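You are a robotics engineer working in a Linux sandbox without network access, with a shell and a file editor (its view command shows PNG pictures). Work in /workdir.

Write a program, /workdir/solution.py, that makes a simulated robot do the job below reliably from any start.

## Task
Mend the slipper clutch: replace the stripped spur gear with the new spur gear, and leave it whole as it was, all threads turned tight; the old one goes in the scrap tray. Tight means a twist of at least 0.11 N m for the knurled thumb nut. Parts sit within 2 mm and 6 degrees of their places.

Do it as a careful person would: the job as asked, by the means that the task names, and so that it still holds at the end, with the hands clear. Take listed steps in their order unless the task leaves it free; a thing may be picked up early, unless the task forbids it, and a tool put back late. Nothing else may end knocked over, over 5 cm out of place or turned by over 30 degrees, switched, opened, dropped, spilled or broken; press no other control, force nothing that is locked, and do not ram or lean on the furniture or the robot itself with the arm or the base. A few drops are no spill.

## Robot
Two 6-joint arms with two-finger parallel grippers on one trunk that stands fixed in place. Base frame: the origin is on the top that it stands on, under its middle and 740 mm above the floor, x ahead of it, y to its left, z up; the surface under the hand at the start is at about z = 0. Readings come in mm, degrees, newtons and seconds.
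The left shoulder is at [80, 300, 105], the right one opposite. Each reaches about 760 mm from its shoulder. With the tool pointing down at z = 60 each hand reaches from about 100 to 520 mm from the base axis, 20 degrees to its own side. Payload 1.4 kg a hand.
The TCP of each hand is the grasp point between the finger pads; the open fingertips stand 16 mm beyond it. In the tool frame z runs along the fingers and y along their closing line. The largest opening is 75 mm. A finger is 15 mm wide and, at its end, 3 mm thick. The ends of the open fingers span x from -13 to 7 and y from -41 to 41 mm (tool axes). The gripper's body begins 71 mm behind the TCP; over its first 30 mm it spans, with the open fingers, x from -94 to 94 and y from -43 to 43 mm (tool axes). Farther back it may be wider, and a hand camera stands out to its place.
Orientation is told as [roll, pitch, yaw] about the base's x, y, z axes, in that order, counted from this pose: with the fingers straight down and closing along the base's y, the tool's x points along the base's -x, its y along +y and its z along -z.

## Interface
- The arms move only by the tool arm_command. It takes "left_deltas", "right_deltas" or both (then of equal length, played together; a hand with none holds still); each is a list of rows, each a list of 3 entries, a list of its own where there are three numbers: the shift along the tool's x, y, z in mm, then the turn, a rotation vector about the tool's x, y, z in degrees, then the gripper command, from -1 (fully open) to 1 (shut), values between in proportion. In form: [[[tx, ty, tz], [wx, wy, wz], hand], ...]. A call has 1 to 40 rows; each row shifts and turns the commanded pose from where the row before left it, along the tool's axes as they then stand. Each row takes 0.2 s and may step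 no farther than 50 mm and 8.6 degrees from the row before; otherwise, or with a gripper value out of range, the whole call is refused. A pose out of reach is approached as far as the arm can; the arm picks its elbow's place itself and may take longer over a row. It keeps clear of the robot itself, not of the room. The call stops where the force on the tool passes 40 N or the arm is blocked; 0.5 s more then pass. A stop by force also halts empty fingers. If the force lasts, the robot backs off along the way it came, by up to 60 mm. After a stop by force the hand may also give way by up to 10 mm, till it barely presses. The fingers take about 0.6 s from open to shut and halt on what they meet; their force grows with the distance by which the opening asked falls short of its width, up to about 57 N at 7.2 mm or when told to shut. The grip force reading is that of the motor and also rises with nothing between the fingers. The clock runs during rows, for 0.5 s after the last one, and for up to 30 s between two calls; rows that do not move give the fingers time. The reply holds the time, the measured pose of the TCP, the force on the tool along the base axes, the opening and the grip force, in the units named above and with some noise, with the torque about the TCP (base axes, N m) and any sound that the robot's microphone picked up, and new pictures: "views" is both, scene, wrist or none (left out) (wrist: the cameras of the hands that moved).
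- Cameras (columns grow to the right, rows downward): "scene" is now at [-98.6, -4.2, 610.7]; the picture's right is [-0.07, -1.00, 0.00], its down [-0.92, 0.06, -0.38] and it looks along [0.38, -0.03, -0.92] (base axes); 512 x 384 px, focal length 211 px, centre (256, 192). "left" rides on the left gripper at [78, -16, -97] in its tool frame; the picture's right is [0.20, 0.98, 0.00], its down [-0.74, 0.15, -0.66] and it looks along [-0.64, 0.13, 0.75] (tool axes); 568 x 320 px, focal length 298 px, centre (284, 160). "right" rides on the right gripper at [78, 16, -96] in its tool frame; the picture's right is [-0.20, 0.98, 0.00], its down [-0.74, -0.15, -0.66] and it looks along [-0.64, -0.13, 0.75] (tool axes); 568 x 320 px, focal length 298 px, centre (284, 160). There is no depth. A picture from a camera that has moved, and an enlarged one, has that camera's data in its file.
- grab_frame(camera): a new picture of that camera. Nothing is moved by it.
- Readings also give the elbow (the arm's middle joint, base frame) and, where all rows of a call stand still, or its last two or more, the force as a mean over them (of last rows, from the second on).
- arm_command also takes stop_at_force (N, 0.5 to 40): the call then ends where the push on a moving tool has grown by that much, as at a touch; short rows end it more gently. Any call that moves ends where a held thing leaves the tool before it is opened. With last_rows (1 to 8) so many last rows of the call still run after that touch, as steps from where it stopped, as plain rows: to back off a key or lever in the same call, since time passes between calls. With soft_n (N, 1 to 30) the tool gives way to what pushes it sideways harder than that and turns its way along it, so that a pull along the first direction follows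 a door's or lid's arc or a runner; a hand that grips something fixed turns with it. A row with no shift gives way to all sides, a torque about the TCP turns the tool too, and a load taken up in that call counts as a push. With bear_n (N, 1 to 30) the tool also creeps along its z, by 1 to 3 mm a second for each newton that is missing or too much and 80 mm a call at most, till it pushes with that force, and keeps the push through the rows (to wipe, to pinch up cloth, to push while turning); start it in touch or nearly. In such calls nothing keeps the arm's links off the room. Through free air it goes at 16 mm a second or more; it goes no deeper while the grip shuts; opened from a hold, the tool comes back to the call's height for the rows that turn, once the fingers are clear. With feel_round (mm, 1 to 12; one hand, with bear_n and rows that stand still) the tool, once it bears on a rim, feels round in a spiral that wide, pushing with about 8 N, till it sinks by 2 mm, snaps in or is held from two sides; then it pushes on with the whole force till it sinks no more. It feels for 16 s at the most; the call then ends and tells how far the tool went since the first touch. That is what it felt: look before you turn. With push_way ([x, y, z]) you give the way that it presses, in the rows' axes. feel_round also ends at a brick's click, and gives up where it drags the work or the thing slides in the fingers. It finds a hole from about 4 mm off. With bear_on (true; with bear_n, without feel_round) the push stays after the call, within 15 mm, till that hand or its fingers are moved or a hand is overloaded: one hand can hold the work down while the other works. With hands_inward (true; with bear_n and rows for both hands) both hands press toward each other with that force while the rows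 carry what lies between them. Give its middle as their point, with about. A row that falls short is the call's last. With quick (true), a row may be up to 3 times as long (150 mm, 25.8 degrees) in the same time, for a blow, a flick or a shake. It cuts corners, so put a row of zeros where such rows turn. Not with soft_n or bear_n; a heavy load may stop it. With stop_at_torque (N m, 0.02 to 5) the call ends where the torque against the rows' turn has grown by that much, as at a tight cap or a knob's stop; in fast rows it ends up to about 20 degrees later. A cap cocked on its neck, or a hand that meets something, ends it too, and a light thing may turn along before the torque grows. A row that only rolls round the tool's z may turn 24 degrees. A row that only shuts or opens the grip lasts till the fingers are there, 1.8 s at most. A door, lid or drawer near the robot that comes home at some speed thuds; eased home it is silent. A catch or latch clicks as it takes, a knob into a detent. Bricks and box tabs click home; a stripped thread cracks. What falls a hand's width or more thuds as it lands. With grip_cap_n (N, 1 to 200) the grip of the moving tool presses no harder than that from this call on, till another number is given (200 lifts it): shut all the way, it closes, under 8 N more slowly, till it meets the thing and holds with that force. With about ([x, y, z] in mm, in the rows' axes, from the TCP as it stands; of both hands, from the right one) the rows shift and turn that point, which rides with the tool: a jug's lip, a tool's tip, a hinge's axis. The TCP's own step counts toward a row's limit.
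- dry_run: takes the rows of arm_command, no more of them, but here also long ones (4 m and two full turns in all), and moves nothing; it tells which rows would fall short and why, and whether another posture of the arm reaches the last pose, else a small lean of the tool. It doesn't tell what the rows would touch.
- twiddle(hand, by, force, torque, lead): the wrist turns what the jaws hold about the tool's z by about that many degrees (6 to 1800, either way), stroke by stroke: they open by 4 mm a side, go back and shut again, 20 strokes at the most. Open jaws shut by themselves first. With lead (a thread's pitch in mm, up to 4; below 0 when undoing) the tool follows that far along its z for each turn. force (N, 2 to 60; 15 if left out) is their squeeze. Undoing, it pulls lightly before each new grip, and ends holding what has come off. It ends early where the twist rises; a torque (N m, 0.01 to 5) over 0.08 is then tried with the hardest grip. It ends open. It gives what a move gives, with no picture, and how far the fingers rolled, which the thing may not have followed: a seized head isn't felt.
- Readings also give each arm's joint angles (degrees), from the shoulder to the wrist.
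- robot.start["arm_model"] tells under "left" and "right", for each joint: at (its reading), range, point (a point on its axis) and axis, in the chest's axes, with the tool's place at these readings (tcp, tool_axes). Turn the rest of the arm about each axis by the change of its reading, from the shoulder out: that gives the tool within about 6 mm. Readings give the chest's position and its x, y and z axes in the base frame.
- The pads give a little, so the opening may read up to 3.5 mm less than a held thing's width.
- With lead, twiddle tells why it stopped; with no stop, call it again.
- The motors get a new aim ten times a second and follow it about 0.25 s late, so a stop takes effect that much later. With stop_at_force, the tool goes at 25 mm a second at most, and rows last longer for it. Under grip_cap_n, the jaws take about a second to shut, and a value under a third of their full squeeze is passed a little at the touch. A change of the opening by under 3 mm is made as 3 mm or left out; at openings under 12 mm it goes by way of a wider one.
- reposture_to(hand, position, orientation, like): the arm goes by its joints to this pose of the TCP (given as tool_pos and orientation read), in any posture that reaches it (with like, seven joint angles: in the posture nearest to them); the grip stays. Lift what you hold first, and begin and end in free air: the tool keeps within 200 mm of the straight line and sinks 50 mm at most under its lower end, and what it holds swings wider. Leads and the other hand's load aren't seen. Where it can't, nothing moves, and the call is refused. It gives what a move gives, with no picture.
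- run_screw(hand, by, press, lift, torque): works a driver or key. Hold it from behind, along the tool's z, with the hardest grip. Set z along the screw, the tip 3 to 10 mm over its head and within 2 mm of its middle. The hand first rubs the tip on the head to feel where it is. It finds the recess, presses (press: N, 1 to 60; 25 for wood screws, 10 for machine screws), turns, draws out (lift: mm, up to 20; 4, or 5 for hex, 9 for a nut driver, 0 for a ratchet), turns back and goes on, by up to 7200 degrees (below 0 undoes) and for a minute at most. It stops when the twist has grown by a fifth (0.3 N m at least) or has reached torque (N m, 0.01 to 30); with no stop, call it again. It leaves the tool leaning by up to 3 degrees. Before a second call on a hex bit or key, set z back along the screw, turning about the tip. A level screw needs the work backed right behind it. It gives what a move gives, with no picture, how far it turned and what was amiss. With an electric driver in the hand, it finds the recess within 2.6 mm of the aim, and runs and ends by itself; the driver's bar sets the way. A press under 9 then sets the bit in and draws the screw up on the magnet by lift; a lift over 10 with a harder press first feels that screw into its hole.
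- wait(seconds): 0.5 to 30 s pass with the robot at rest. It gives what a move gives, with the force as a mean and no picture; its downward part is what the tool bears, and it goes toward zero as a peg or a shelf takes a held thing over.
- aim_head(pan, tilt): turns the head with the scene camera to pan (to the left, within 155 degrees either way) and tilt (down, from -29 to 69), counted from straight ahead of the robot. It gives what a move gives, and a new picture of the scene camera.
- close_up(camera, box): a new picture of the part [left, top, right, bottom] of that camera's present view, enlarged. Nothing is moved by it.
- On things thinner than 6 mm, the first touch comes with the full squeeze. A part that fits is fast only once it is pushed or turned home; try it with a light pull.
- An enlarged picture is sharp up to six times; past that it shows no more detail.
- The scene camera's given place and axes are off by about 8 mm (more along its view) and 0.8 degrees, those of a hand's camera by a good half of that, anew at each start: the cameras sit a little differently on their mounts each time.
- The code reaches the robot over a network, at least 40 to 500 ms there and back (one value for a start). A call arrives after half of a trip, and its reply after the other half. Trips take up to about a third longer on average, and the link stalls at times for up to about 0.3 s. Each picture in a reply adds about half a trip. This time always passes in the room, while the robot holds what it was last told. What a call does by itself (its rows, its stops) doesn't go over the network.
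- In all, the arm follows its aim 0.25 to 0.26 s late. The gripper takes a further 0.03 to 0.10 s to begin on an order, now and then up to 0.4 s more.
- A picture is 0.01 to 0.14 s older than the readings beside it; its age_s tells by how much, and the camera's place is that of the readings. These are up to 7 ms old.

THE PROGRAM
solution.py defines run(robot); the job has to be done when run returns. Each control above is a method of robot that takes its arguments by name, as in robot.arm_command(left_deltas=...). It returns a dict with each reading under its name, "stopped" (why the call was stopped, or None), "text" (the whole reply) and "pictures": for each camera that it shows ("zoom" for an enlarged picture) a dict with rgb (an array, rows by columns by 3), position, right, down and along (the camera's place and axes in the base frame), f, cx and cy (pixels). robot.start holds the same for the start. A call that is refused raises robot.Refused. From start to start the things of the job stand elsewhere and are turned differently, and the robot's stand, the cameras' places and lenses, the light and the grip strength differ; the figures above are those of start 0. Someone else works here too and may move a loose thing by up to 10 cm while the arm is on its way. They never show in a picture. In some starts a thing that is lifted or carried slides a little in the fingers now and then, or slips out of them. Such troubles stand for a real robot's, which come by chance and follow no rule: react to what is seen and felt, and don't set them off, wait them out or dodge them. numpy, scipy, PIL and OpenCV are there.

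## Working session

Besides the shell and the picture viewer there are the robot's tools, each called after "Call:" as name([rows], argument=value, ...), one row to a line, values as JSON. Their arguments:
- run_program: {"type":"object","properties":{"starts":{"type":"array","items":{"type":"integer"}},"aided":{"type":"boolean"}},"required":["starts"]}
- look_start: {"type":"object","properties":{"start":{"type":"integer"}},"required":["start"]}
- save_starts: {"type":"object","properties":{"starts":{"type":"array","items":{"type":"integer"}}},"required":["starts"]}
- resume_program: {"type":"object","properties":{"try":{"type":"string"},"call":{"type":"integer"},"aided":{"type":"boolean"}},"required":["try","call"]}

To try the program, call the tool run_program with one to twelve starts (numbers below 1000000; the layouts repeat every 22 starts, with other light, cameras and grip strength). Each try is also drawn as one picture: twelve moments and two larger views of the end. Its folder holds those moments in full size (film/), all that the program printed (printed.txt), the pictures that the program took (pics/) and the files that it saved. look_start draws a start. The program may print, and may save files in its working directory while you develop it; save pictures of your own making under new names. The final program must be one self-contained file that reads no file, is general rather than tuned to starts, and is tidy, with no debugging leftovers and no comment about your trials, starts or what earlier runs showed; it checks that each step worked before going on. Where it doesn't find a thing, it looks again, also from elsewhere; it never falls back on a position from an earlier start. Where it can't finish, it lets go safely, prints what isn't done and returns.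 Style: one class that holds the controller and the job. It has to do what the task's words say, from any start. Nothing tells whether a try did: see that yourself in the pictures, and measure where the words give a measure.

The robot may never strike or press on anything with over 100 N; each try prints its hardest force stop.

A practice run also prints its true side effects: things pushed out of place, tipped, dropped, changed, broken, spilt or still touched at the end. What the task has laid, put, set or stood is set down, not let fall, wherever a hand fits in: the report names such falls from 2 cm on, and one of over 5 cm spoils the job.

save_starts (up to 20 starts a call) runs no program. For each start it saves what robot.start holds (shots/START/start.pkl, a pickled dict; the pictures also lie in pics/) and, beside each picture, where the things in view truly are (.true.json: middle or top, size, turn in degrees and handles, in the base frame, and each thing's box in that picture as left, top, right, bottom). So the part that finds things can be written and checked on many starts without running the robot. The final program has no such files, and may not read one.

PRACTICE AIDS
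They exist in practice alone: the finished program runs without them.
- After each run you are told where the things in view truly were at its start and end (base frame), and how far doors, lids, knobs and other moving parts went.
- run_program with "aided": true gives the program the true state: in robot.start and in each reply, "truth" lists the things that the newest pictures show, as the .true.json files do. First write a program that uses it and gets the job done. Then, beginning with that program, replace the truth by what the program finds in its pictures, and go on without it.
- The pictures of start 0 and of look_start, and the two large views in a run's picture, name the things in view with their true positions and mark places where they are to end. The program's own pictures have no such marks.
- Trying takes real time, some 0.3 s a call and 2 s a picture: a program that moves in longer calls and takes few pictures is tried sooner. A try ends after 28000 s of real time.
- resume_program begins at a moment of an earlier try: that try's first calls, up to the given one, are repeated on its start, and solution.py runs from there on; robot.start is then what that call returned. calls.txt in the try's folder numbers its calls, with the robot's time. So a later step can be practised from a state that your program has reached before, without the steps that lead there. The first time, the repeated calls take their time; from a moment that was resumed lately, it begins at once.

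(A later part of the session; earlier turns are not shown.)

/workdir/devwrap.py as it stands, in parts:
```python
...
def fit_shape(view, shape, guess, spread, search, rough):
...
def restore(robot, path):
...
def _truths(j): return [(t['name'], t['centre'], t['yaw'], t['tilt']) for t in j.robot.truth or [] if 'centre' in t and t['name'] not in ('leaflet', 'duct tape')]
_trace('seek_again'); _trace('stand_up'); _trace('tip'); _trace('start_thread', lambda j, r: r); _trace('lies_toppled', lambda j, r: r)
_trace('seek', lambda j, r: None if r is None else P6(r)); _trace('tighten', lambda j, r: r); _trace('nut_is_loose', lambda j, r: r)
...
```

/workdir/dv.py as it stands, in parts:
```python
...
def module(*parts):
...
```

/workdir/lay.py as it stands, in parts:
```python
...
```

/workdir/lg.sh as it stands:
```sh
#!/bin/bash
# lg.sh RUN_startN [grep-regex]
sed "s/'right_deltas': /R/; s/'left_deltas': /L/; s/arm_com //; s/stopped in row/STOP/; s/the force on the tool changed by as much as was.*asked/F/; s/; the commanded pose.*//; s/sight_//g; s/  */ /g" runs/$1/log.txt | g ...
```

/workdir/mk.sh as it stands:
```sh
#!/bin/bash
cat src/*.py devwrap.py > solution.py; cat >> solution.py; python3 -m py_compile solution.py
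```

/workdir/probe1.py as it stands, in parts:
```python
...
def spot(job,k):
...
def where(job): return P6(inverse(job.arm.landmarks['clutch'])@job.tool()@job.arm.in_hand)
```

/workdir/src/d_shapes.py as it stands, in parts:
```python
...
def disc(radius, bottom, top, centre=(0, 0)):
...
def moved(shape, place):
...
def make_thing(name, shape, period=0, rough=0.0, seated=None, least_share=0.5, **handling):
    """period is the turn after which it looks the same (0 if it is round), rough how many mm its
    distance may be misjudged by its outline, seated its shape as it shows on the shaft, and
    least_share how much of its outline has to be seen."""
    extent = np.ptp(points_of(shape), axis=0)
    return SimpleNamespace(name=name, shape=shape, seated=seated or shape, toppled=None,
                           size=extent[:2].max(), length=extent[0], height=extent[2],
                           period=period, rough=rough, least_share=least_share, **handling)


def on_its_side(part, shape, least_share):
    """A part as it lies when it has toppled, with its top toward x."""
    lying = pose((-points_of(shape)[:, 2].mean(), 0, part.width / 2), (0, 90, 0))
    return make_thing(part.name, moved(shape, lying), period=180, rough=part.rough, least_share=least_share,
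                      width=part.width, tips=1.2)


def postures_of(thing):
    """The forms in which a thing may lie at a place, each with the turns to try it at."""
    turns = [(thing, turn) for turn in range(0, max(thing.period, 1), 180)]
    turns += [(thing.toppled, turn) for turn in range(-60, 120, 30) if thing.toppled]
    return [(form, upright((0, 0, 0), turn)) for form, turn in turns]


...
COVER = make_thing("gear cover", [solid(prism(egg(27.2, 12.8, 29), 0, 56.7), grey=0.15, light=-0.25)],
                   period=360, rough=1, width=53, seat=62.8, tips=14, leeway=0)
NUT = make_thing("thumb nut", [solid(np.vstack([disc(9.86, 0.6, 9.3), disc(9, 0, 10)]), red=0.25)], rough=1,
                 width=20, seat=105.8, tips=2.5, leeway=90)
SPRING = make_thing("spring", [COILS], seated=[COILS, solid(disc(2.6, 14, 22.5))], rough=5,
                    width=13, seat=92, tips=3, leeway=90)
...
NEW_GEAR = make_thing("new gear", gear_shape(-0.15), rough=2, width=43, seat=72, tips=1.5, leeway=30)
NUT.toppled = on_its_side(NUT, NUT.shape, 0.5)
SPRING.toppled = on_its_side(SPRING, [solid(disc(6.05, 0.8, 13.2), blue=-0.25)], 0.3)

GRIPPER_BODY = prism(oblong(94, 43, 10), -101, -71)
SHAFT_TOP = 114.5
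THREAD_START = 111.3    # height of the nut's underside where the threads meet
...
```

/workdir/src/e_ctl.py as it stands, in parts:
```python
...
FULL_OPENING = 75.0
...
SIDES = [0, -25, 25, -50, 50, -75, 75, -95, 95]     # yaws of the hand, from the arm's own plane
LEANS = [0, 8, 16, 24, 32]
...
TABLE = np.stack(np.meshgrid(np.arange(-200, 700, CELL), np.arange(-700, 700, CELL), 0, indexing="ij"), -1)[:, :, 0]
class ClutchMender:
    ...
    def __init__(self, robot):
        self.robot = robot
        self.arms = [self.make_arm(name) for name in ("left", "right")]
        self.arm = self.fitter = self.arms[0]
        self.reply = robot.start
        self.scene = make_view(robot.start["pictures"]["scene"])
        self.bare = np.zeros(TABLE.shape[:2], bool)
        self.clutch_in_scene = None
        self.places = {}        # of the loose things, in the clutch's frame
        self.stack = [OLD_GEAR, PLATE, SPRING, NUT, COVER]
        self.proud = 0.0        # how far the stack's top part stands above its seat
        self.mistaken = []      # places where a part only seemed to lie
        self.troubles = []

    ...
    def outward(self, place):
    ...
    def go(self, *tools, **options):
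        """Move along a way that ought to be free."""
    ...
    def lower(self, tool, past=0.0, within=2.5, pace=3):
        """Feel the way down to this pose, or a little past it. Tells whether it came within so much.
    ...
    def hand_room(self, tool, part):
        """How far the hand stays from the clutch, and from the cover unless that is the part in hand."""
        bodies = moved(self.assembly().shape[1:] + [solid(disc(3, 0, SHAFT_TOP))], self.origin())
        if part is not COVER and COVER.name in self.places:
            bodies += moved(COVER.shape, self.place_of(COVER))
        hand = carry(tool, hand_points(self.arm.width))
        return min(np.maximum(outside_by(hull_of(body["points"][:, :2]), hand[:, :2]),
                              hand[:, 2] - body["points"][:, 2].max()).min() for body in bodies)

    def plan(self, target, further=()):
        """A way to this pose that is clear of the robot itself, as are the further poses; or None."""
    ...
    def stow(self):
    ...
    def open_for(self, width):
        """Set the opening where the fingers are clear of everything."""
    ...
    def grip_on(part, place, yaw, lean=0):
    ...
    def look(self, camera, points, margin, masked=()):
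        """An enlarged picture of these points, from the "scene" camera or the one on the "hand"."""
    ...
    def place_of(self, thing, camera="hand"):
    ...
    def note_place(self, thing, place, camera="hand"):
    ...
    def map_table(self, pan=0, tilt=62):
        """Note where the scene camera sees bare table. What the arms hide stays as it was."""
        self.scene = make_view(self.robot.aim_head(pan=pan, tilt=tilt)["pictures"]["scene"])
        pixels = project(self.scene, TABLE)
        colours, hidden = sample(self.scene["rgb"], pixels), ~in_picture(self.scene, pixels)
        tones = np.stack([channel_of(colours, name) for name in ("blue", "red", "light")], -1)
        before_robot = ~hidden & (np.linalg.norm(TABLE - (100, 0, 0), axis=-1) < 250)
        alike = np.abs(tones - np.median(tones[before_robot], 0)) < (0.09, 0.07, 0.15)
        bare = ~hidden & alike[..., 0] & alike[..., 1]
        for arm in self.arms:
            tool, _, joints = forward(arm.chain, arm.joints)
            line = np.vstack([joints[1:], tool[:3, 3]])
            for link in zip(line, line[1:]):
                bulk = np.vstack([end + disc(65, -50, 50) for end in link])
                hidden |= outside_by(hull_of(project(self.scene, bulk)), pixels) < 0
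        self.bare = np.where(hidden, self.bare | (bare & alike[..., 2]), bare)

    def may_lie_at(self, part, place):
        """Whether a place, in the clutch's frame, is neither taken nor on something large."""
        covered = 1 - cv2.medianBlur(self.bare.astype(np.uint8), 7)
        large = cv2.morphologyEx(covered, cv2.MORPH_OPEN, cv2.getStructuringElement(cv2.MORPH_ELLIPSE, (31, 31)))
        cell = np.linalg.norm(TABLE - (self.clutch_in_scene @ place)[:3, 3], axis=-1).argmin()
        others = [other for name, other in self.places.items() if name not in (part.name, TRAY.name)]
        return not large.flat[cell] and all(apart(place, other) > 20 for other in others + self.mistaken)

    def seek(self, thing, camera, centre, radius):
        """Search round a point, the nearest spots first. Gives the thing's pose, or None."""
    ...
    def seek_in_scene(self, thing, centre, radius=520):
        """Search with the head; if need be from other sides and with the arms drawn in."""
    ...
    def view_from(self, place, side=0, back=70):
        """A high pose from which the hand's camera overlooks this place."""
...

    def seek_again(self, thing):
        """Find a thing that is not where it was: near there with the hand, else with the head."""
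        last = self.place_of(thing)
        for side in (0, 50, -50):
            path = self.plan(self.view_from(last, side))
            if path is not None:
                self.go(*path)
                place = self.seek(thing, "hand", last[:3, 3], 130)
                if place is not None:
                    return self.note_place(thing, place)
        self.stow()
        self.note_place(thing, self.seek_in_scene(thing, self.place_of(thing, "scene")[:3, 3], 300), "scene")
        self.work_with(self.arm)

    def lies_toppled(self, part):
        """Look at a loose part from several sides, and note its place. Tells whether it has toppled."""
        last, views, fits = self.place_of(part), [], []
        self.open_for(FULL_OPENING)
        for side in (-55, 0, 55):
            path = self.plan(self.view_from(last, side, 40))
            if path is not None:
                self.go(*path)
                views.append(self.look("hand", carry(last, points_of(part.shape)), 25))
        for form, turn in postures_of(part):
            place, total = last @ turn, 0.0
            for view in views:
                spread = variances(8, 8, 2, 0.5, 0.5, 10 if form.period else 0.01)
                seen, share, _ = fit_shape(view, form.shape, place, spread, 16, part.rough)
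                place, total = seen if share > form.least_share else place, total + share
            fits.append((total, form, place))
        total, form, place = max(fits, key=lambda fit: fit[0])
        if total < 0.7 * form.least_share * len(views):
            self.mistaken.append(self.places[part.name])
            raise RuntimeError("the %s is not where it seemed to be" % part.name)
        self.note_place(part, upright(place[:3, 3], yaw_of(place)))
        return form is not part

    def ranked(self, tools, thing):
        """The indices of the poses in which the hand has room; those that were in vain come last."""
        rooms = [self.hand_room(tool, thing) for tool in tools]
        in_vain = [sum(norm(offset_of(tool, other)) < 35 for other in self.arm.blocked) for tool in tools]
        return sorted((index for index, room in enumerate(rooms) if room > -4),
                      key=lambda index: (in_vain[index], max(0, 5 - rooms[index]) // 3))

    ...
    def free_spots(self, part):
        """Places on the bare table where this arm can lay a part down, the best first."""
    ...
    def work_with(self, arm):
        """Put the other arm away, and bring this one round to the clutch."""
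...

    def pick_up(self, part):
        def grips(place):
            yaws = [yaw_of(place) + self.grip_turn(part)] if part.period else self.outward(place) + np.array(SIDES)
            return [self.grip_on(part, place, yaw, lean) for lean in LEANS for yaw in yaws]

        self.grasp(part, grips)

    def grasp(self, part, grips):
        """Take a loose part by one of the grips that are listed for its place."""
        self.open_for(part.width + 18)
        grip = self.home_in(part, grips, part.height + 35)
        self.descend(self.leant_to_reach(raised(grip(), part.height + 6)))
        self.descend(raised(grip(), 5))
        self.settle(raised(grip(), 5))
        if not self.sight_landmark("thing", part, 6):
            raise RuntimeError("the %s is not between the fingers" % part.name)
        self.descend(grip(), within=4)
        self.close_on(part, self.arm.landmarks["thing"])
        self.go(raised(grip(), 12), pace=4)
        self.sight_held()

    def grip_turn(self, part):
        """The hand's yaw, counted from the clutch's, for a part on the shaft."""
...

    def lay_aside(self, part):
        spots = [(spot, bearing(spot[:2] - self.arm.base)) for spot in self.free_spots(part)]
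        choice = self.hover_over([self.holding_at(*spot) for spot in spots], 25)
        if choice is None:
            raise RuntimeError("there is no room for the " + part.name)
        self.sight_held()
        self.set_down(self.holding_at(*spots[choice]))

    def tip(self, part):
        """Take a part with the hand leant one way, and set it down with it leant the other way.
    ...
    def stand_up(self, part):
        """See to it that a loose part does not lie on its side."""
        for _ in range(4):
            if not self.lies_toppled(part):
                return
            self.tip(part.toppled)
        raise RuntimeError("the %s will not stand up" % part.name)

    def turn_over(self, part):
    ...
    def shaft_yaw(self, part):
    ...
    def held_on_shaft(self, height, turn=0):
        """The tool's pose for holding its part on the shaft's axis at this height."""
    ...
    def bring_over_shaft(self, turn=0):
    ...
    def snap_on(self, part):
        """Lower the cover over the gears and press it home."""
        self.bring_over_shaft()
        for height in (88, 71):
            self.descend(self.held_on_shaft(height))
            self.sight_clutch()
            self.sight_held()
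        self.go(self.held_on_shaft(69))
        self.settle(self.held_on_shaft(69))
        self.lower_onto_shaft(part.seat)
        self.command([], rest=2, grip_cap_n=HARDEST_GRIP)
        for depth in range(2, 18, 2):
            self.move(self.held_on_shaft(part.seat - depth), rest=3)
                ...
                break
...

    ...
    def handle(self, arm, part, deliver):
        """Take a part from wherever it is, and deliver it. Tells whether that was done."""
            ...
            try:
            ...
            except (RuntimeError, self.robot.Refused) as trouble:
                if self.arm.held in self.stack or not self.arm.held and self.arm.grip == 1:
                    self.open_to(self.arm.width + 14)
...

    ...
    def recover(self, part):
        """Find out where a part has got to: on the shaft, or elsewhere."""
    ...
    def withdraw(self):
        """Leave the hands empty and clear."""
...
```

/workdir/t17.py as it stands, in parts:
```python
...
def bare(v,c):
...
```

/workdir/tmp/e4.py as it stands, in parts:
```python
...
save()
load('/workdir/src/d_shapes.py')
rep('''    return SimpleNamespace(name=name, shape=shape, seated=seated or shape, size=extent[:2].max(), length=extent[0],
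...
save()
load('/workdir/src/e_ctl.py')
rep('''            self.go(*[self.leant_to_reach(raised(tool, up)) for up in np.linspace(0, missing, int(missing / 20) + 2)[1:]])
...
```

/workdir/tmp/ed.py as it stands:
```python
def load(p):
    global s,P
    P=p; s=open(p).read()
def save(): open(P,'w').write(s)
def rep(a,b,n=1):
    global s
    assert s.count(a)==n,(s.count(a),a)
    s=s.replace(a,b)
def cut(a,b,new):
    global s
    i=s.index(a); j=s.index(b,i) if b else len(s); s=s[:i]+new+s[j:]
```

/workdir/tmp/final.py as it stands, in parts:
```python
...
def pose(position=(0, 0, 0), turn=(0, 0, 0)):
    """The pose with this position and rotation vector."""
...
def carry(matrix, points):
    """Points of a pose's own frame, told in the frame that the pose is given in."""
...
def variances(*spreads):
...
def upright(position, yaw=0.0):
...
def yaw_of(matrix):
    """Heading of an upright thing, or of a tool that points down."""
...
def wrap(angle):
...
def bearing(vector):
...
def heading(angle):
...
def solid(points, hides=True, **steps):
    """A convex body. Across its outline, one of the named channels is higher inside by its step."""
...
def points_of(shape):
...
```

View /workdir/tmp/a.png

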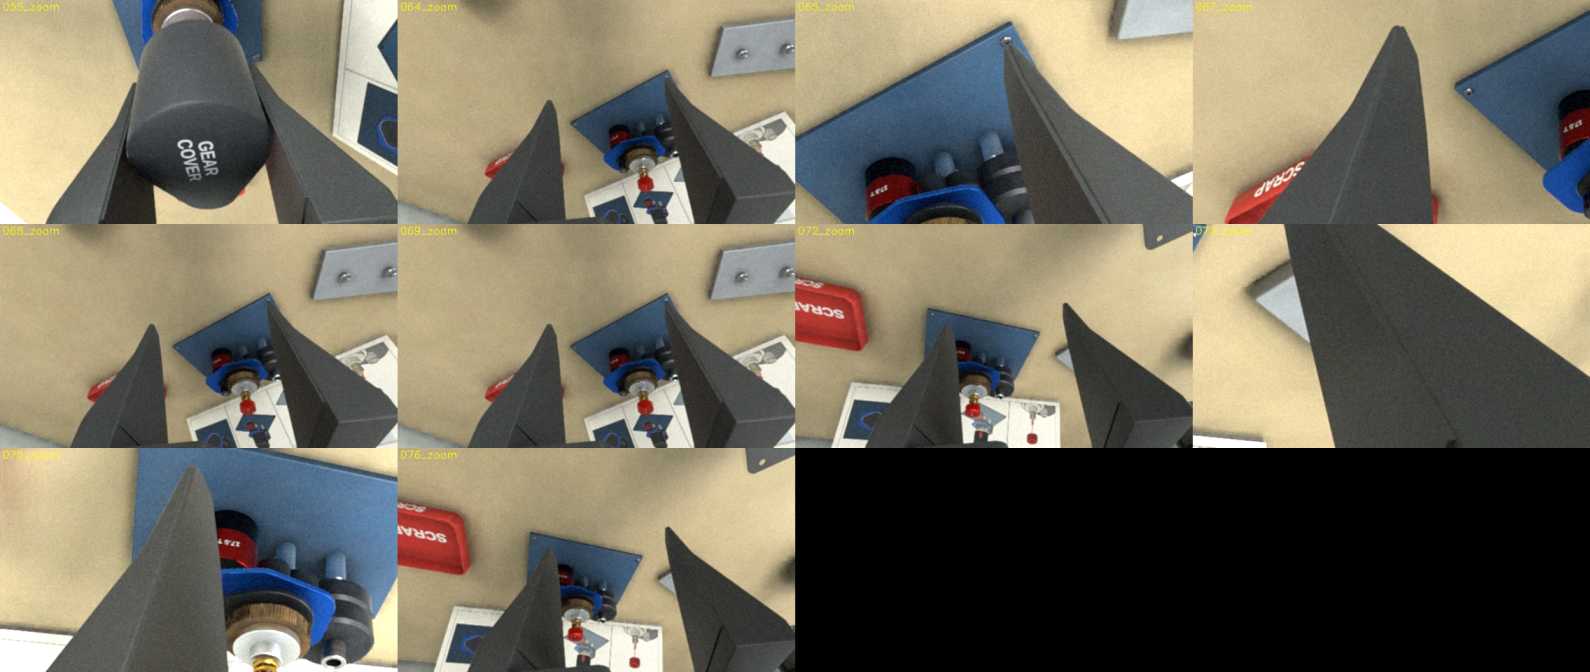

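```bash
cd /workdir && cp -r src old/src_042 && cat > tmp/e5.py <<'EOF'
import sys; sys.path.insert(0,'/workdir/tmp')
from ed import load,rep,cut,save
load('/workdir/src/d_shapes.py')
rep("seated=seated or shape, toppled=None,","seated=seated or shape, toppled=[],")
cut('''def on_its_side(''','''def postures_of''','''def on_its_side(part, shape, least_share, flank=0):
    """A part as it lies when it has toppled on to its flank at this bearing, with its top toward x."""
    shape = moved(shape, pose(turn=(0, 90, 0)) @ pose(turn=(0, 0, -flank)))
    low, high = points_of(shape).min(0), points_of(shape).max(0)
    return make_thing(part.name, moved(shape, pose(-low - (high - low) * (0.5, 0.5, 0))), period=part.period or 180,
                      rough=part.rough, least_share=least_share, width=high[1] - low[1], tips=0.4 * part.tips)


''')
rep('''    turns += [(thing.toppled, turn) for turn in range(-60, 120, 30) if thing.toppled]''','''    turns += [(form, turn) for form in thing.toppled for turn in range(-60, 120, 30)]''')
cut('''NUT.toppled =''','''
GRIPPER_BODY''','''COVER.toppled = [on_its_side(COVER, COVER.shape, 0.5, flank) for flank in (-60.2, 60.2)]
NUT.toppled = [on_its_side(NUT, NUT.shape, 0.5)]
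SPRING.toppled = [on_its_side(SPRING, [solid(disc(6.05, 0.8, 13.2), blue=-0.25)], 0.3)]
''')
save()
load('/workdir/src/e_ctl.py')
rep('''        self.bare = np.zeros(TABLE.shape[:2], bool)
''','''        self.bare, self.mapped = np.zeros((2, *TABLE.shape[:2]), bool)
''')
rep('''        self.bare = np.where(hidden, self.bare | (bare & alike[..., 2]), bare)
''','''        self.bare = np.where(hidden, self.bare | (bare & alike[..., 2]), bare)
        self.mapped = self.mapped | ~hidden
''')
rep('''        covered = 1 - cv2.medianBlur(self.bare.astype(np.uint8), 7)
''','''        covered = cv2.medianBlur((self.mapped & ~self.bare).astype(np.uint8), 7)
''')
rep('''        if part is not COVER and COVER.name in self.places:''','''        if part.name != COVER.name and COVER.name in self.places:''')
cut('''    def seek_again(self, thing):''','''    def ranked(''','''    def seek_again(self, thing):
        """Find a thing that is not where it was: near there, round the arm's base, or with the head."""
        last = self.place_of(thing)
        around = [pose((*(self.arm.base + 220 * heading(self.outward(last) + turn)), 0)) for turn in (-45, 45, -90, 90)]
        for centre, side in [(last, side) for side in (0, 50, -50)] + [(centre, 0) for centre in around]:
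            path = self.plan(self.view_from(centre, side))
            if path is not None:
                self.go(*path)
                place = self.seek(thing, "hand", centre[:3, 3], 130)
                if place is not None:
                    return self.note_place(thing, place)
        self.stow()
        self.note_place(thing, self.seek_in_scene(thing, self.place_of(thing, "scene")[:3, 3], 300), "scene")
        self.work_with(self.arm)

    def form_of(self, part):
        """Look at a loose part from several sides, and note its place. Gives the form in which it lies."""
        last, views, fits, search = self.place_of(part), [], [], max(16, part.size)
        self.open_for(FULL_OPENING)
        for side in (-55, 0, 55):
            path = self.plan(self.view_from(last, side, 40))
            if path is not None:
                self.go(*path)
                views.append(self.look("hand", carry(last, points_of(part.shape)), search + 8))
        for form, turn in postures_of(part):
            place, total = last @ turn, 0.0
            spread = variances(search / 2, search / 2, 2, 0.5, 0.5, 10 if form.period else 0.01)
            for view in views:
                seen, share, _ = fit_shape(view, form.shape, place, spread, search, part.rough)
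                place, total = seen if share > form.least_share else place, total + share
            fits.append((total, form, place))
        total, form, place = max(fits, key=lambda fit: fit[0])
        if total < 0.7 * form.least_share * len(views):
            self.mistaken.append(self.places[part.name])
            raise RuntimeError("the %s is not where it seemed to be" % part.name)
        self.note_place(part, upright(place[:3, 3], yaw_of(place)))
        return form

''')
rep('''            if not self.lies_toppled(part):
                return
            self.tip(part.toppled)
''','''            form = self.form_of(part)
            if form is part:
                return
            self.tip(form)
''')
rep('''        """Lower the cover over the gears and press it home."""
        self.bring_over_shaft()
''','''        """Lower the cover over the gears and press it home. If it is upside down, it meets the nut."""
        self.bring_over_shaft()
        if not self.lower(self.held_on_shaft(SHAFT_TOP - 8), pace=5):
            self.turn_over(part)
            raise RuntimeError("the cover met the nut, and has been turned over")
''')
rep('''                if self.arm.held in self.stack or not self.arm.held and self.arm.grip == 1:''','''                if self.arm.grip == 1 and (not self.arm.held or self.arm.held is part and part in self.stack):''')
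save()
EOF
python3 tmp/e5.py && sed -i "s/_trace('lies_toppled', lambda j, r: r)/_trace('form_of', lambda j, r: (r.period, r.width))/" devwrap.py && ls runs/036_start62/ck* runs/036_start66/ck* runs/036_start77/ck* && python3 - <<'EOF'
import sys; sys.path.insert(0,'/workdir')
import dv,numpy as np
S=dv.module()
for p in (S.COVER,S.NUT,S.SPRING):
    for f in p.toppled: P=S.points_of(f.shape); print(f.name,P.min(0).round(1),P.max(0).round(1),round(f.width,1),f.tips,f.period,f.height)
EOF
```

```text
runs/036_start62/ck_1055_recover.pkl
runs/036_start62/ck_1130_recover.pkl
runs/036_start62/ck_1206_recover.pkl
runs/036_start62/ck_1315_recover.pkl
runs/036_start62/ck_1374_recover.pkl
runs/036_start62/ck_143_recover.pkl
runs/036_start62/ck_1485_recover.pkl
runs/036_start62/ck_1559_recover.pkl
runs/036_start62/ck_220_recover.pkl
runs/036_start62/ck_24_cover.pkl
runs/036_start62/ck_295_recover.pkl
runs/036_start62/ck_373_recover.pkl
runs/036_start62/ck_449_recover.pkl
runs/036_start62/ck_525_recover.pkl
runs/036_start62/ck_57_recover.pkl
runs/036_start62/ck_600_recover.pkl
runs/036_start62/ck_677_recover.pkl
runs/036_start62/ck_753_recover.pkl
runs/036_start62/ck_830_recover.pkl
runs/036_start62/ck_906_recover.pkl
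runs/036_start62/ck_981_recover.pkl
runs/036_start66/ck_1045_recover.pkl
runs/036_start66/ck_1100_recover.pkl
runs/036_start66/ck_111_recover.pkl
runs/036_start66/ck_166_recover.pkl
runs/036_start66/ck_19_cover.pkl
runs/036_start66/ck_220_recover.pkl
runs/036_start66/ck_276_recover.pkl
runs/036_start66/ck_330_recover.pkl
runs/036_start66/ck_385_recover.pkl
runs/036_start66/ck_440_recover.pkl
runs/036_start66/ck_496_recover.pkl
runs/036_start66/ck_53_recover.pkl
runs/036_start66/ck_550_recover.pkl
runs/036_start66/ck_605_recover.pkl
runs/036_start66/ck_660_recover.pkl
runs/036_start66/ck_715_recover.pkl
runs/036_start66/ck_770_recover.pkl
runs/036_start66/ck_826_recover.pkl
runs/036_start66/ck_881_recover.pkl
runs/036_start66/ck_935_recover.pkl
runs/036_start66/ck_990_recover.pkl
runs/036_start77/ck_108_recover.pkl
runs/036_start77/ck_13_cover.pkl
runs/036_start77/ck_155_recover.pkl
runs/036_start77/ck_200_recover.pkl
runs/036_start77/ck_246_recover.pkl
runs/036_start77/ck_292_recover.pkl
runs/036_start77/ck_337_recover.pkl
runs/036_start77/ck_382_recover.pkl
runs/036_start77/ck_428_recover.pkl
runs/036_start77/ck_46_recover.pkl
runs/036_start77/ck_473_recover.pkl
runs/036_start77/ck_517_recover.pkl
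runs/036_start77/ck_55_recover.pkl
runs/036_start77/ck_561_recover.pkl
runs/036_start77/ck_606_recover.pkl
runs/036_start77/ck_64_recover.pkl
runs/036_start77/ck_651_recover.pkl
runs/036_start77/ck_695_recover.pkl
runs/036_start77/ck_75_recover.pkl
runs/036_start77/ck_86_recover.pkl
runs/036_start77/ck_97_recover.pkl
gear cover [-28.4 -32.6   0. ] [28.4 32.6 54.4] 65.2 5.6000000000000005 360 54.41200117611072
gear cover [-28.4 -32.6   0. ] [28.4 32.6 54.4] 65.2 5.6000000000000005 360 54.41200117611072
thumb nut [-5.  -9.9  0. ] [ 5.   9.9 19.7] 19.7 1.0 180 19.72
spring [-6.2 -6.   0. ] [ 6.2  6.  12.1] 12.1 1.2000000000000002 180 12.100000000000001
```

```bash
cd /workdir && python3 - <<'EOF'
import sys; sys.path.insert(0,'/workdir/tmp')
from ed import load,rep,cut,save
load('/workdir/src/e_ctl.py')
rep('''if self.arm.grip == 1 and (not self.arm.held or self.arm.held is part and part in self.stack):''','''if self.arm.held in self.stack or not self.arm.held and self.arm.grip == 1:''')
save()
EOF
cat > tmp/rc.py <<'EOF'
def run(robot):
    job = restore(robot, '/workdir/runs/RUN/ck_CALL_recover.pkl'); job.mistaken = []; job.troubles = []; job.mapped = job.bare.copy()
    job.map_table()
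    try: job.recover(COVER)
    except RuntimeError as e: print(e)
    MOST = globals(); MOST['MOST_REPEATS'] = 2
    print(job.handle(job.fitter, COVER, job.snap_on)); job.withdraw()
    print('calls', _N[0])
EOF
sed 's/RUN/036_start62/; s/CALL/57/' tmp/rc.py | ./mk.sh
```

```text
(no output)
```

Call:
resume_program(try="runs/036_start62", call=57, aided=true)

```text
start 62: the program ran to its end; ended at 334 s after 133 calls; force stops 0; side effects: none; picture: runs/043_start62/film.png
truly, at the start (base frame, mm): new spur gear middle [318.0, 243.0, 24.0], turned -155.0 degrees; gear cover middle [182.0, -2.0, 92.0], turned -135.0 degrees; scrap tray top [7.0, -148.0, 4.0], turned -135.0 degrees; peg block middle [271.0, 221.0, 13.0], turned -155.0 degrees; leaflet middle [453.0, -72.0, 133.0], turned -132.0 degrees; duct tape middle [99.0, -587.0, 24.0], turned -135.0 degrees
truly, at the end (base frame, mm): new spur gear middle [318.0, 243.0, 24.0], turned -155.0 degrees; slipper plate middle [187.0, 4.0, 86.0], turned -135.0 degrees; knurled thumb nut middle [187.0, 4.0, 111.0], turned -135.0 degrees; gear cover middle [357.0, 98.0, 29.0], turned 130.0 degrees; stripped spur gear middle [187.0, 4.0, 76.0], turned -135.0 degrees; scrap tray top [7.0, -148.0, 4.0], turned -135.0 degrees; peg block middle [271.0, 221.0, 13.0], turned -155.0 degrees; leaflet middle [453.0, -72.0, 133.0], turned -132.0 degrees; duct tape middle [99.0, -587.0, 24.0], turned -135.0 degrees
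Trying again: the gear cover is out of reach
Trying again: the gear cover is out of reach
Giving up: the gear cover is out of reach
False
calls 190
```

```bash
cd /workdir; W=150 ./lg.sh 043_start62 'TRUTH|>>> (tip|stand|snap|lay|pick|recover|seek_again)|!!!|<<< (form|seek|lower)' | head -70
```

```text
[58 96s] >>> recover gear cover
[59 98s] >>> seek_again gear cover
[70 101s] <<< seek [353.13 164.37 3.83 0. 0. 82.25]
[70 101s] >>> stand_up gear cover
[80 126s] <<< form_of (360, np.float64(65.16495445401054))
[80 126s] >>> tip gear cover
[102 177s] TRUTH gear cover ([353.0, 166.0, 23.0], -8.0, 90) -> ([59.0, 109.0, 23.0], 110.0, 90)
[114 196s] <<< form_of (360, np.float64(65.16495445401054))
[114 196s] >>> tip gear cover
[135 243s] TRUTH gear cover ([59.0, 109.0, 23.0], 110.0, 90) -> ([357.0, 98.0, 29.0], 130.0, 0)
[147 260s] <<< form_of (360, 53)
[147 260s] >>> pick_up gear cover
[151 269s] >>> seek_again gear cover
[155 277s] <<< seek [371.74 91.32 -2.91 0. 0. 130.64]
[155 277s] !!! pick_up the gear cover is out of reach
[155 277s] >>> recover gear cover
[156 282s] >>> seek_again gear cover
[160 284s] <<< seek [371.4 90.39 -2.77 0. 0. 130.5 ]
[160 284s] >>> stand_up gear cover
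[170 299s] <<< form_of (360, 53)
[170 299s] >>> pick_up gear cover
[171 303s] !!! pick_up the gear cover is out of reach
[171 303s] >>> recover gear cover
[172 305s] >>> seek_again gear cover
[176 308s] <<< seek [371.59 91.08 -2.92 0. 0. 130.74]
[176 308s] >>> stand_up gear cover
[186 323s] <<< form_of (360, 53)
[186 323s] >>> pick_up gear cover
[187 327s] !!! pick_up the gear cover is out of reach
```

```bash
cd /workdir && python3 - <<'EOF'
import pickle,glob,numpy as np
s=pickle.load(open(sorted(glob.glob('shots/*/start.pkl'))[0],'rb'))
print(np.array(s['arm_model']['left']['range']).round(0).tolist())
EOF
W=190 ./lg.sh 043_start62 '^\[(14[7-9]|15[0-5]|17[01]) ' | grep -v 'form_of<\|seek<' | head -30; python3 lay.py 2>/dev/null | head -30
```

```text
[[-148.0, 173.0], [-88.0, 118.0], [0.0, 0.0], [2.0, 175.0], [-88.0, 88.0], [2.0, 178.0], [-118.0, 118.0]]
[147 260s] <<< form_of (360, 53)
[147 260s] CHECKPOINT cover
[147 260s] >>> handle left gear cover
[147 260s] >>> pick_up gear cover
[148 264s] {L4} [315.4, 132.0, 152.4] [0.8, 1.4, 21.1] F [1.3, 0.1, 1.0] T [0.0, -0.01, -0.02] w 71.0 0.2 
[149 264s] dry_run {L16} ['every row is in reach']
[150 269s] {L16} [365.7, 99.1, 120.3] [1.8, -0.1, 81.6] F [1.8, -1.0, 0.3] T [-0.01, 0.01, 0.03] w 71.0 0.1 
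[151 269s] f226 home_in share 0.38 moved [-3.14 -0.45 -3.19 0. -0.06 1.93] at [370.1 90.7 -4.2 80.4]
[151 269s] f227 home_in share 0.39 moved [-3.14 -0.44 -3.19 0. -0.06 1.97] at [370.1 90.7 -4.2 80.4]
[151 269s] >>> seek_again gear cover
[152 269s] dry_run {L19} ['every row is in reach']
[153 277s] {L26} [277.5, 155.0, 152.2] [-0.3, 1.6, -30.2] F [-3.2, 1.5, -1.5] T [-0.01, -0.06, 0.05] w 71.0 0.1 
[153 277s] >>> seek gear cover
[155 277s] <<< seek [371.74 91.32 -2.91 0. 0. 130.64]
[155 277s] !!! pick_up the gear cover is out of reach
[155 277s] CHECKPOINT recover
[155 277s] >>> recover gear cover
[170 299s] <<< form_of (360, 53)
[170 299s] >>> pick_up gear cover
[171 303s] {L4} [296.2, 110.9, 151.7] [0.6, 1.5, 7.2] F [-0.2, -0.5, -0.3] T [-0.03, 0.01, 0.0] w 71.0 0.1 
[171 303s] !!! pick_up the gear cover is out of reach
[171 303s] CHECKPOINT recover
[171 303s] >>> recover gear cover
 0 leaf 128 R c 322/  68 t 161/ 109 g 641/  57 p1 590/  58 p2 538/  59 | L c 326/ -68 t 451/ -97 g 352/ -10 p1 330/ -18 p2 314/ -27 | 
 1 leaf 159 R c 307/  32 t 407/  -2 g 194/  90 p1 166/  76 p2 152/  57 | L c 508/ -59 t 734/ -56 g 406/ -90 p1 441/ -85 p2 479/ -80 | 
 2 leaf 137 R c 276/  20 t 415/ -11 g 330/  68 p1 286/  63 p2 244/  56 | L c 570/ -63 t 794/ -59 g 317/ -67 p1 368/ -69 p2 420/ -71 | 
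 3 leaf 121 R c 322/  24 t 444/  -6 g 332/  82 p1 312/  73 p2 299/  64 | L c 556/ -58 t 783/ -56 g 275/ -80 p1 314/ -74 p2 356/ -68 | 
 4 leaf 143 R c 300/  42 t 372/   4 g 473/  80 p1 424/  78 p2 375/  75 | L c 459/ -61 t 685/ -57 g 158/ -58 p1 207/ -64 p2 257/ -68 | 
 5 leaf 96 R c 322/  68 t 161/ 109 g 553/  79 p1 506/  82 p2 461/  85 | L c 326/ -68 t 451/ -97 g 119/ -28 p1 124/ -53 p2 147/ -73 | 
 6 leaf 179 R c 258/  30 t 374/  -7 g 365/  80 p1 344/  72 p2 330/  64 | L c 522/ -65 t 745/ -60 g 248/ -75 p1 291/ -69 p2 337/ -65 | 
 7 leaf 127 R c 322/  24 t 444/  -6 g 346/  71 p1 305/  65 p2 268/  58 | L c 556/ -58 t 783/ -56 g 295/ -68 p1 347/ -68 p2 399/ -69 | 
 8 leaf 117 R c 322/  24 t 444/  -6 g 179/  82 p1 144/  69 p2 121/  49 | L c 556/ -58 t 783/ -56 g 424/ -87 p1 469/ -84 p2 515/ -81 | 
 9 leaf 187 R c 322/  24 t 444/  -6 g 234/  73 p1 190/  66 p2 151/  54 | L c 556/ -58 t 783/ -56 g 382/ -80 p1 434/ -80 p2 486/ -79 | 
10 leaf 102 R c 322/  24 t 444/  -6 g 146/  54 p1 130/  34 p2 134/  12 | L c 556/ -58 t 783/ -56 g 488/ -80 p1 538/ -78 p2 588/ -77 | 
11 leaf 166 R c 322/  68 t 161/ 109 g 566/  65 p1 539/  70 p2 517/  75 | L c 326/ -68 t 451/ -97 g 253/ -20 p1 208/ -27 p2 168/ -37 | 
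12 leaf 178 R c 276/  20 t 415/ -11 g 174/  91 p1 149/  75 p2 139/  55 | L c 570/ -63 t 794/ -59 g 426/ -91 p1 458/ -85 p2 493/ -81 | 
13 leaf 179 R c 276/  20 t 415/ -11 g 364/  70 p1 321/  65 p2 282/  58 | L c 570/ -63 t 794/ -59 g 288/ -64 p1 339/ -66 p2 391/ -67 | 
14 leaf 140 R c 322/  24 t 444/  -6 g 357/  71 p1 343/  63 p2 338/  54 | L c 556/ -58 t 783/ -56 g 288/ -66 p1 335/ -62 p2 383/ -59 | 
15 leaf 189 R c 322/  24 t 444/  -6 g 369/  72 p1 369/  64 p2 375/  56 | L c 556/ -58 t 783/ -56 g 276/ -65 p1 316/ -59 p2 359/ -54 | 
16 leaf 187 R c 322/  68 t 161/ 109 g 607/  54 p1 555/  54 p2 502/  53 | L c 326/ -68 t 451/ -97 g 369/ -17 p1 361/ -25 p2 360/ -33 | 
17 leaf 134 R c 322/  24 t 444/  -6 g 159/  75 p1 129/  59 p2 115/  35 | L c 556/ -58 t 783/ -56 g 448/ -85 p1 495/ -82 p2 542/ -80 | 
18 leaf 152 R c 322/  68 t 161/ 109 g 601/  65 p1 562/  68 p2 525/  72 | L c 326/ -68 t 451/ -97 g 264/ -12 p1 225/ -21 p2 193/ -32 | 
19 leaf 189 R c 258/  30 t 374/  -7 g 383/  79 p1 359/  71 p2 342/  63 | L c 522/ -65 t 745/ -60 g 237/ -71 p1 284/ -66 p2 333/ -62 | 
20 leaf 203 R c 322/  24 t 444/  -6 g 155/  56 p1 129/  37 p2 122/  13 | L c 556/ -58 t 783/ -56 g 480/ -80 p1 532/ -79 p2 584/ -78 | 
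21 leaf 101 R c 322/  68 t 161/ 109 g 549/  80 p1 497/  80 p2 444/  80 | L c 326/ -68 t 451/ -97 g 111/ -32 p1 141/ -52 p2 182/ -64 | 
```

```bash
cd /workdir && cat > tmp/e6.py <<'EOF'
import sys; sys.path.insert(0,'/workdir/tmp')
from ed import load,rep,cut,save
load('/workdir/src/d_shapes.py')
rep('''range(0, max(thing.period, 1), 180)]''','''range(0, max(thing.period, 1), 30 if thing.toppled else 180)]''')
save()
load('/workdir/src/e_ctl.py')
cut('''    def pick_up(self, part):''','''    def grasp(''','''    def pick_up(self, part):
        """Take a part so that it can go on the shaft. One that lies the wrong way round is turned first."""
        def grips(place):
            if part.period:
                yaw = yaw_of(place) + self.grip_turn(part)
                return [self.grip_on(part, place, yaw + flip, lean) for flip in (0, 180) for lean in LEANS]
            return [self.grip_on(part, place, self.outward(place) + side, lean) for lean in LEANS for side in SIDES]

        self.grasp(part, grips)
        if part.period and abs(wrap(yaw_of(self.held_on_shaft(0)) - self.shaft_yaw(part))) > 90:
            self.lay_aside(part, sides=(100, -100))
            raise RuntimeError("the %s lay the wrong way round" % part.name)

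''')
rep('''    def lay_aside(self, part):
        spots = [(spot, bearing(spot[:2] - self.arm.base)) for spot in self.free_spots(part)]
''','''    def lay_aside(self, part, sides=(0,)):
        spots = [(spot, bearing(spot[:2] - self.arm.base) + side) for spot in self.free_spots(part) for side in sides]
''')
save()
EOF
python3 tmp/e6.py; sed 's/RUN/036_start62/; s/CALL/57/' tmp/rc.py | ./mk.sh
```

```text
(no output)
```

Call:
resume_program(try="runs/036_start62", call=57, aided=true)

```text
start 62: the program ran to its end; ended at 1121 s after 610 calls; force stops 0; side effects: none; picture: runs/044_start62/film.png
truly, at the start (base frame, mm): new spur gear middle [318.0, 243.0, 24.0], turned -155.0 degrees; gear cover middle [182.0, -2.0, 92.0], turned -135.0 degrees; scrap tray top [7.0, -148.0, 4.0], turned -135.0 degrees; peg block middle [271.0, 221.0, 13.0], turned -155.0 degrees; leaflet middle [453.0, -72.0, 133.0], turned -132.0 degrees; duct tape middle [99.0, -587.0, 24.0], turned -135.0 degrees
truly, at the end (base frame, mm): new spur gear middle [318.0, 242.0, 24.0], turned -154.0 degrees; slipper plate middle [187.0, 4.0, 86.0], turned -135.0 degrees; slipper spring middle [187.0, 4.0, 99.0], turned -135.0 degrees; knurled thumb nut middle [187.0, 4.0, 111.0], turned -135.0 degrees; gear cover middle [21.0, 124.0, 29.0], turned 67.0 degrees; stripped spur gear middle [187.0, 4.0, 76.0], turned -135.0 degrees; scrap tray top [7.0, -148.0, 4.0], turned -135.0 degrees; peg block middle [271.0, 221.0, 13.0], turned -155.0 degrees; leaflet middle [453.0, -72.0, 133.0], turned -132.0 degrees; duct tape middle [99.0, -587.0, 24.0], turned -135.0 degrees
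the gear cover will not stand up
Trying again: the gear cover is not where it seemed to be
Trying again: the gear cover will not stand up
Trying again: the hand met something on its way down
Trying again: the gear cover is out of reach
Trying again: the hand met something on its way down
Trying again: the gear cover is out of reach
Giving up: the gear cover is out of reach
False
calls 667
```

```bash
cd /workdir; W=150 ./lg.sh 044_start62 'TRUTH|>>> (tip|stand|snap|lay|pick|recover|seek_again)|!!!|<<< (form|seek|lower)' | head -70; sed 's/RUN/036_start66/; s/CALL/53/' tmp/rc.py | ./mk.sh
```

```text
[58 96s] >>> recover gear cover
[59 98s] >>> seek_again gear cover
[69 101s] <<< seek [342.76 166.05 3.73 0. 0. 82.28]
[69 101s] >>> stand_up gear cover
[79 126s] <<< form_of (360, np.float64(65.16495445401054))
[79 126s] >>> tip gear cover
[109 186s] TRUTH gear cover ([353.0, 166.0, 23.0], -8.0, 90) -> ([85.0, 110.0, 23.0], -101.0, 90)
[121 207s] <<< form_of (360, np.float64(65.16495445401054))
[121 207s] >>> tip gear cover
[144 254s] TRUTH gear cover ([85.0, 110.0, 23.0], -101.0, 90) -> ([300.0, 111.0, 23.0], 140.0, 90)
[156 272s] <<< form_of (360, np.float64(65.16495445401054))
[156 272s] >>> tip gear cover
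[169 300s] TRUTH gear cover ([300.0, 111.0, 23.0], 140.0, 90) -> ([302.0, 110.0, 23.0], 140.0, 90)
[188 333s] TRUTH gear cover ([302.0, 110.0, 23.0], 140.0, 90) -> ([81.0, 109.0, 23.0], -97.0, 90)
[200 354s] <<< form_of (360, np.float64(65.16495445401054))
[200 354s] >>> tip gear cover
[226 407s] TRUTH gear cover ([81.0, 109.0, 23.0], -97.0, 90) -> ([363.0, 136.0, 23.0], 170.0, 90)
[227 409s] !!! stand_up the gear cover will not stand up
[227 409s] !!! recover the gear cover will not stand up
[227 409s] >>> pick_up gear cover
[232 416s] >>> seek_again gear cover
[236 422s] <<< seek [372.75 133.2 -3.87 0. 0. 80.44]
[239 433s] >>> seek_again gear cover
[248 441s] <<< seek [368.55 133.83 -0.03 0. 0. 79.19]
[251 458s] >>> seek_again gear cover
[260 466s] <<< seek [368.61 134.21 0.03 0. 0. 79.16]
[260 466s] !!! pick_up the gear cover is not where it seemed to be
[260 466s] >>> recover gear cover
[261 479s] >>> seek_again gear cover
[270 481s] <<< seek [ 368.33 134.11 0.32 -0. -0. -100.81]
[270 481s] >>> stand_up gear cover
[280 504s] <<< form_of (360, np.float64(65.16495445401054))
[280 504s] >>> tip gear cover
[317 572s] TRUTH gear cover ([363.0, 136.0, 23.0], 170.0, 90) -> ([82.0, 110.0, 23.0], -98.0, 90)
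[329 593s] <<< form_of (360, np.float64(65.16495445401054))
[329 593s] >>> tip gear cover
[363 652s] TRUTH gear cover ([82.0, 110.0, 23.0], -98.0, 90) -> ([293.0, 104.0, 23.0], 138.0, 90)
[375 671s] <<< form_of (360, np.float64(65.16495445401054))
[375 671s] >>> tip gear cover
[388 699s] TRUTH gear cover ([293.0, 104.0, 23.0], 138.0, 90) -> ([294.0, 102.0, 24.0], 137.0, 90)
[409 734s] TRUTH gear cover ([294.0, 102.0, 24.0], 137.0, 90) -> ([94.0, 116.0, 23.0], -96.0, 90)
[421 755s] <<< form_of (360, np.float64(65.16495445401054))
[421 755s] >>> tip gear cover
[447 807s] TRUTH gear cover ([94.0, 116.0, 23.0], -96.0, 90) -> ([364.0, 123.0, 23.0], 167.0, 90)
[448 809s] !!! stand_up the gear cover will not stand up
[448 809s] !!! recover the gear cover will not stand up
[448 809s] >>> recover gear cover
[450 812s] >>> seek_again gear cover
[454 818s] <<< seek [374.69 118.51 -4.78 0. 0. 77.1 ]
[454 818s] >>> stand_up gear cover
[464 835s] <<< form_of (360, np.float64(65.16495445401054))
[464 835s] >>> tip gear cover
[471 854s] TRUTH new spur gear ([318.0, 243.0, 24.0], -155.0, 0) -> ([320.0, 243.0, 26.0], -154.0, 30)
[474 858s] !!! tip the hand met something on its way down
[474 858s] !!! stand_up the hand met something on its way down
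[474 858s] !!! recover the hand met something on its way down
[474 858s] >>> recover gear cover
[475 860s] TRUTH new spur gear ([320.0, 243.0, 26.0], -154.0, 30) -> ([318.0, 242.0, 24.0], -154.0, 0)
[476 862s] >>> seek_again gear cover
[486 869s] <<< seek [370.88 120.39 -0.25 0. 0. 75.98]
[486 869s] >>> stand_up gear cover
[496 892s] <<< form_of (360, np.float64(65.16495445401054))
[496 892s] >>> tip gear cover
[518 941s] TRUTH gear cover ([364.0, 123.0, 23.0], 167.0, 90) -> ([21.0, 124.0, 29.0], 67.0, 0)
[530 959s] <<< form_of (360, 53)
[530 959s] >>> pick_up gear cover
[551 964s] !!! pick_up the gear cover is out of reach
[551 964s] >>> recover gear cover
[552 978s] >>> seek_again gear cover
[556 982s] <<< seek [ 22.45 113.48 1.45 0. 0. 67.38]
```

Call:
resume_program(try="runs/036_start66", call=53, aided=true)

```text
start 66: the program ran to its end; ended at 369 s after 219 calls; force stops 0; side effects: none; picture: runs/045_start66/film.png
truly, at the start (base frame, mm): new spur gear middle [407.0, 239.0, 24.0], turned -129.0 degrees; gear cover middle [182.0, -2.0, 92.0], turned -135.0 degrees; scrap tray top [7.0, -148.0, 4.0], turned -135.0 degrees; peg block middle [374.0, 199.0, 13.0], turned -129.0 degrees; leaflet middle [465.0, -81.0, 133.0], turned -146.0 degrees; scrap tray middle [7.0, -148.0, 13.0], turned -135.0 degrees; duct tape middle [99.0, -587.0, 24.0], turned -135.0 degrees
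truly, at the end (base frame, mm): new spur gear middle [407.0, 239.0, 24.0], turned -129.0 degrees; gear cover middle [182.0, -2.0, 92.0], turned -136.0 degrees; scrap tray top [7.0, -148.0, 4.0], turned -135.0 degrees; leaflet middle [465.0, -81.0, 133.0], turned -146.0 degrees; peg block middle [374.0, 199.0, 13.0], turned -129.0 degrees; scrap tray middle [7.0, -148.0, 13.0], turned -135.0 degrees; duct tape middle [99.0, -587.0, 24.0], turned -135.0 degrees
Trying again: the gear cover is out of reach
Trying again: the gear cover lay the wrong way round
True
calls 272
```

```bash
cd /workdir; W=150 ./lg.sh 045_start66 'TRUTH|>>> (tip|stand|snap|lay|pick|recover|seek_again)|!!!|<<< (form|seek|lower)' | head -70; sed 's/RUN/036_start77/; s/CALL/46/' tmp/rc.py | ./mk.sh
```

```text
[54 75s] >>> recover gear cover
[55 77s] >>> seek_again gear cover
[63 78s] <<< seek None
[73 86s] <<< seek None
[81 98s] <<< seek None
[90 106s] <<< seek [ -9.17 -37.77 -8.32 -0. -0. -162.23]
[90 106s] >>> stand_up gear cover
[96 113s] <<< form_of (360, 53)
[96 113s] >>> pick_up gear cover
[97 115s] !!! pick_up the gear cover is out of reach
[97 115s] >>> recover gear cover
[98 117s] >>> seek_again gear cover
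[111 120s] <<< seek [-30.67 193.04 0.04 0. 0. 124.56]
[111 120s] >>> stand_up gear cover
[121 135s] <<< form_of (360, np.float64(65.16495445401054))
[121 135s] >>> tip gear cover
[135 159s] TRUTH gear cover ([-24.0, 198.0, 23.0], -146.0, 90) -> ([-25.0, 196.0, 24.0], -146.0, 90)
[143 176s] TRUTH gear cover ([-25.0, 196.0, 24.0], -146.0, 90) -> ([64.0, 115.0, 23.0], -72.0, 90)
[155 190s] <<< form_of (360, np.float64(65.16495445401054))
[155 190s] >>> tip gear cover
[175 235s] TRUTH gear cover ([64.0, 115.0, 23.0], -72.0, 90) -> ([227.0, 203.0, 29.0], 156.0, 0)
[187 253s] <<< form_of (360, 53)
[187 253s] >>> pick_up gear cover
[198 270s] >>> lay_aside gear cover
[207 287s] TRUTH gear cover ([227.0, 203.0, 29.0], 156.0, 0) -> ([82.0, 121.0, 29.0], -7.0, 0)
[208 289s] !!! pick_up the gear cover lay the wrong way round
[208 289s] >>> recover gear cover
[210 292s] >>> seek_again gear cover
[214 296s] <<< seek [ 69.68 121.01 -2.38 0. 0. -6.44]
[214 296s] >>> stand_up gear cover
[224 310s] <<< form_of (360, 53)
[224 310s] >>> pick_up gear cover
[238 328s] >>> snap_on gear cover
[259 350s] <<< lower_onto_shaft [-0.73 -0.74 65.08 -0.31 0.32 0.07]
[266 359s] TRUTH gear cover ([82.0, 121.0, 29.0], -7.0, 0) -> ([182.0, -2.0, 92.0], -136.0, 0)
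```

Call:
resume_program(try="runs/036_start77", call=46, aided=true)

```text
start 77: the program ran to its end; ended at 198 s after 106 calls; force stops 0; side effects: none; picture: runs/046_start77/film.png
truly, at the start (base frame, mm): new spur gear middle [298.0, 213.0, 24.0], turned -172.0 degrees; gear cover middle [182.0, -2.0, 92.0], turned -135.0 degrees; scrap tray top [7.0, -148.0, 4.0], turned -135.0 degrees; peg block middle [246.0, 206.0, 13.0], turned -172.0 degrees; leaflet middle [424.0, -103.0, 133.0], turned -116.0 degrees; scrap tray middle [7.0, -148.0, 13.0], turned -135.0 degrees; duct tape middle [99.0, -587.0, 24.0], turned -135.0 degrees
truly, at the end (base frame, mm): new spur gear middle [298.0, 213.0, 24.0], turned -172.0 degrees; slipper plate middle [187.0, 4.0, 86.0], turned -135.0 degrees; knurled thumb nut middle [187.0, 4.0, 111.0], turned -135.0 degrees; gear cover middle [67.0, 148.0, 29.0], turned 107.0 degrees; stripped spur gear middle [187.0, 4.0, 76.0], turned -135.0 degrees; scrap tray top [7.0, -148.0, 4.0], turned -135.0 degrees; peg block middle [246.0, 206.0, 13.0], turned -172.0 degrees; leaflet middle [424.0, -103.0, 133.0], turned -116.0 degrees; scrap tray middle [7.0, -148.0, 13.0], turned -135.0 degrees; duct tape middle [99.0, -587.0, 24.0], turned -135.0 degrees
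Trying again: the gear cover is not between the fingers
Trying again: the gear cover is not between the fingers
Giving up: the gear cover is not between the fingers
False
calls 152
```

```bash
cd /workdir; W=150 ./lg.sh 046_start77 'TRUTH|>>> (tip|stand|snap|lay|pick|recover|seek_again)|!!!|<<< (form|seek|lower)' | head -70
```

```text
[47 73s] >>> recover gear cover
[48 75s] >>> seek_again gear cover
[55 77s] <<< seek [ 57.81 138.73 -0.79 0. 0. 68.2 ]
[55 77s] >>> stand_up gear cover
[65 95s] <<< form_of (360, 53)
[65 95s] >>> pick_up gear cover
[75 110s] !!! pick_up the gear cover is not between the fingers
[75 110s] >>> recover gear cover
[77 114s] >>> seek_again gear cover
[86 116s] <<< seek [ 58.54 137.56 -0.26 0. 0. 90.7 ]
[86 116s] >>> stand_up gear cover
[96 134s] <<< form_of (360, 53)
[96 134s] >>> pick_up gear cover
[118 152s] !!! pick_up the gear cover is not between the fingers
[118 152s] >>> recover gear cover
[120 155s] >>> seek_again gear cover
[129 157s] <<< seek [ 58.4 137.74 -0.58 0. 0. 89.15]
[129 157s] >>> stand_up gear cover
[139 174s] <<< form_of (360, 53)
[139 174s] >>> pick_up gear cover
[149 190s] !!! pick_up the gear cover is not between the fingers
```

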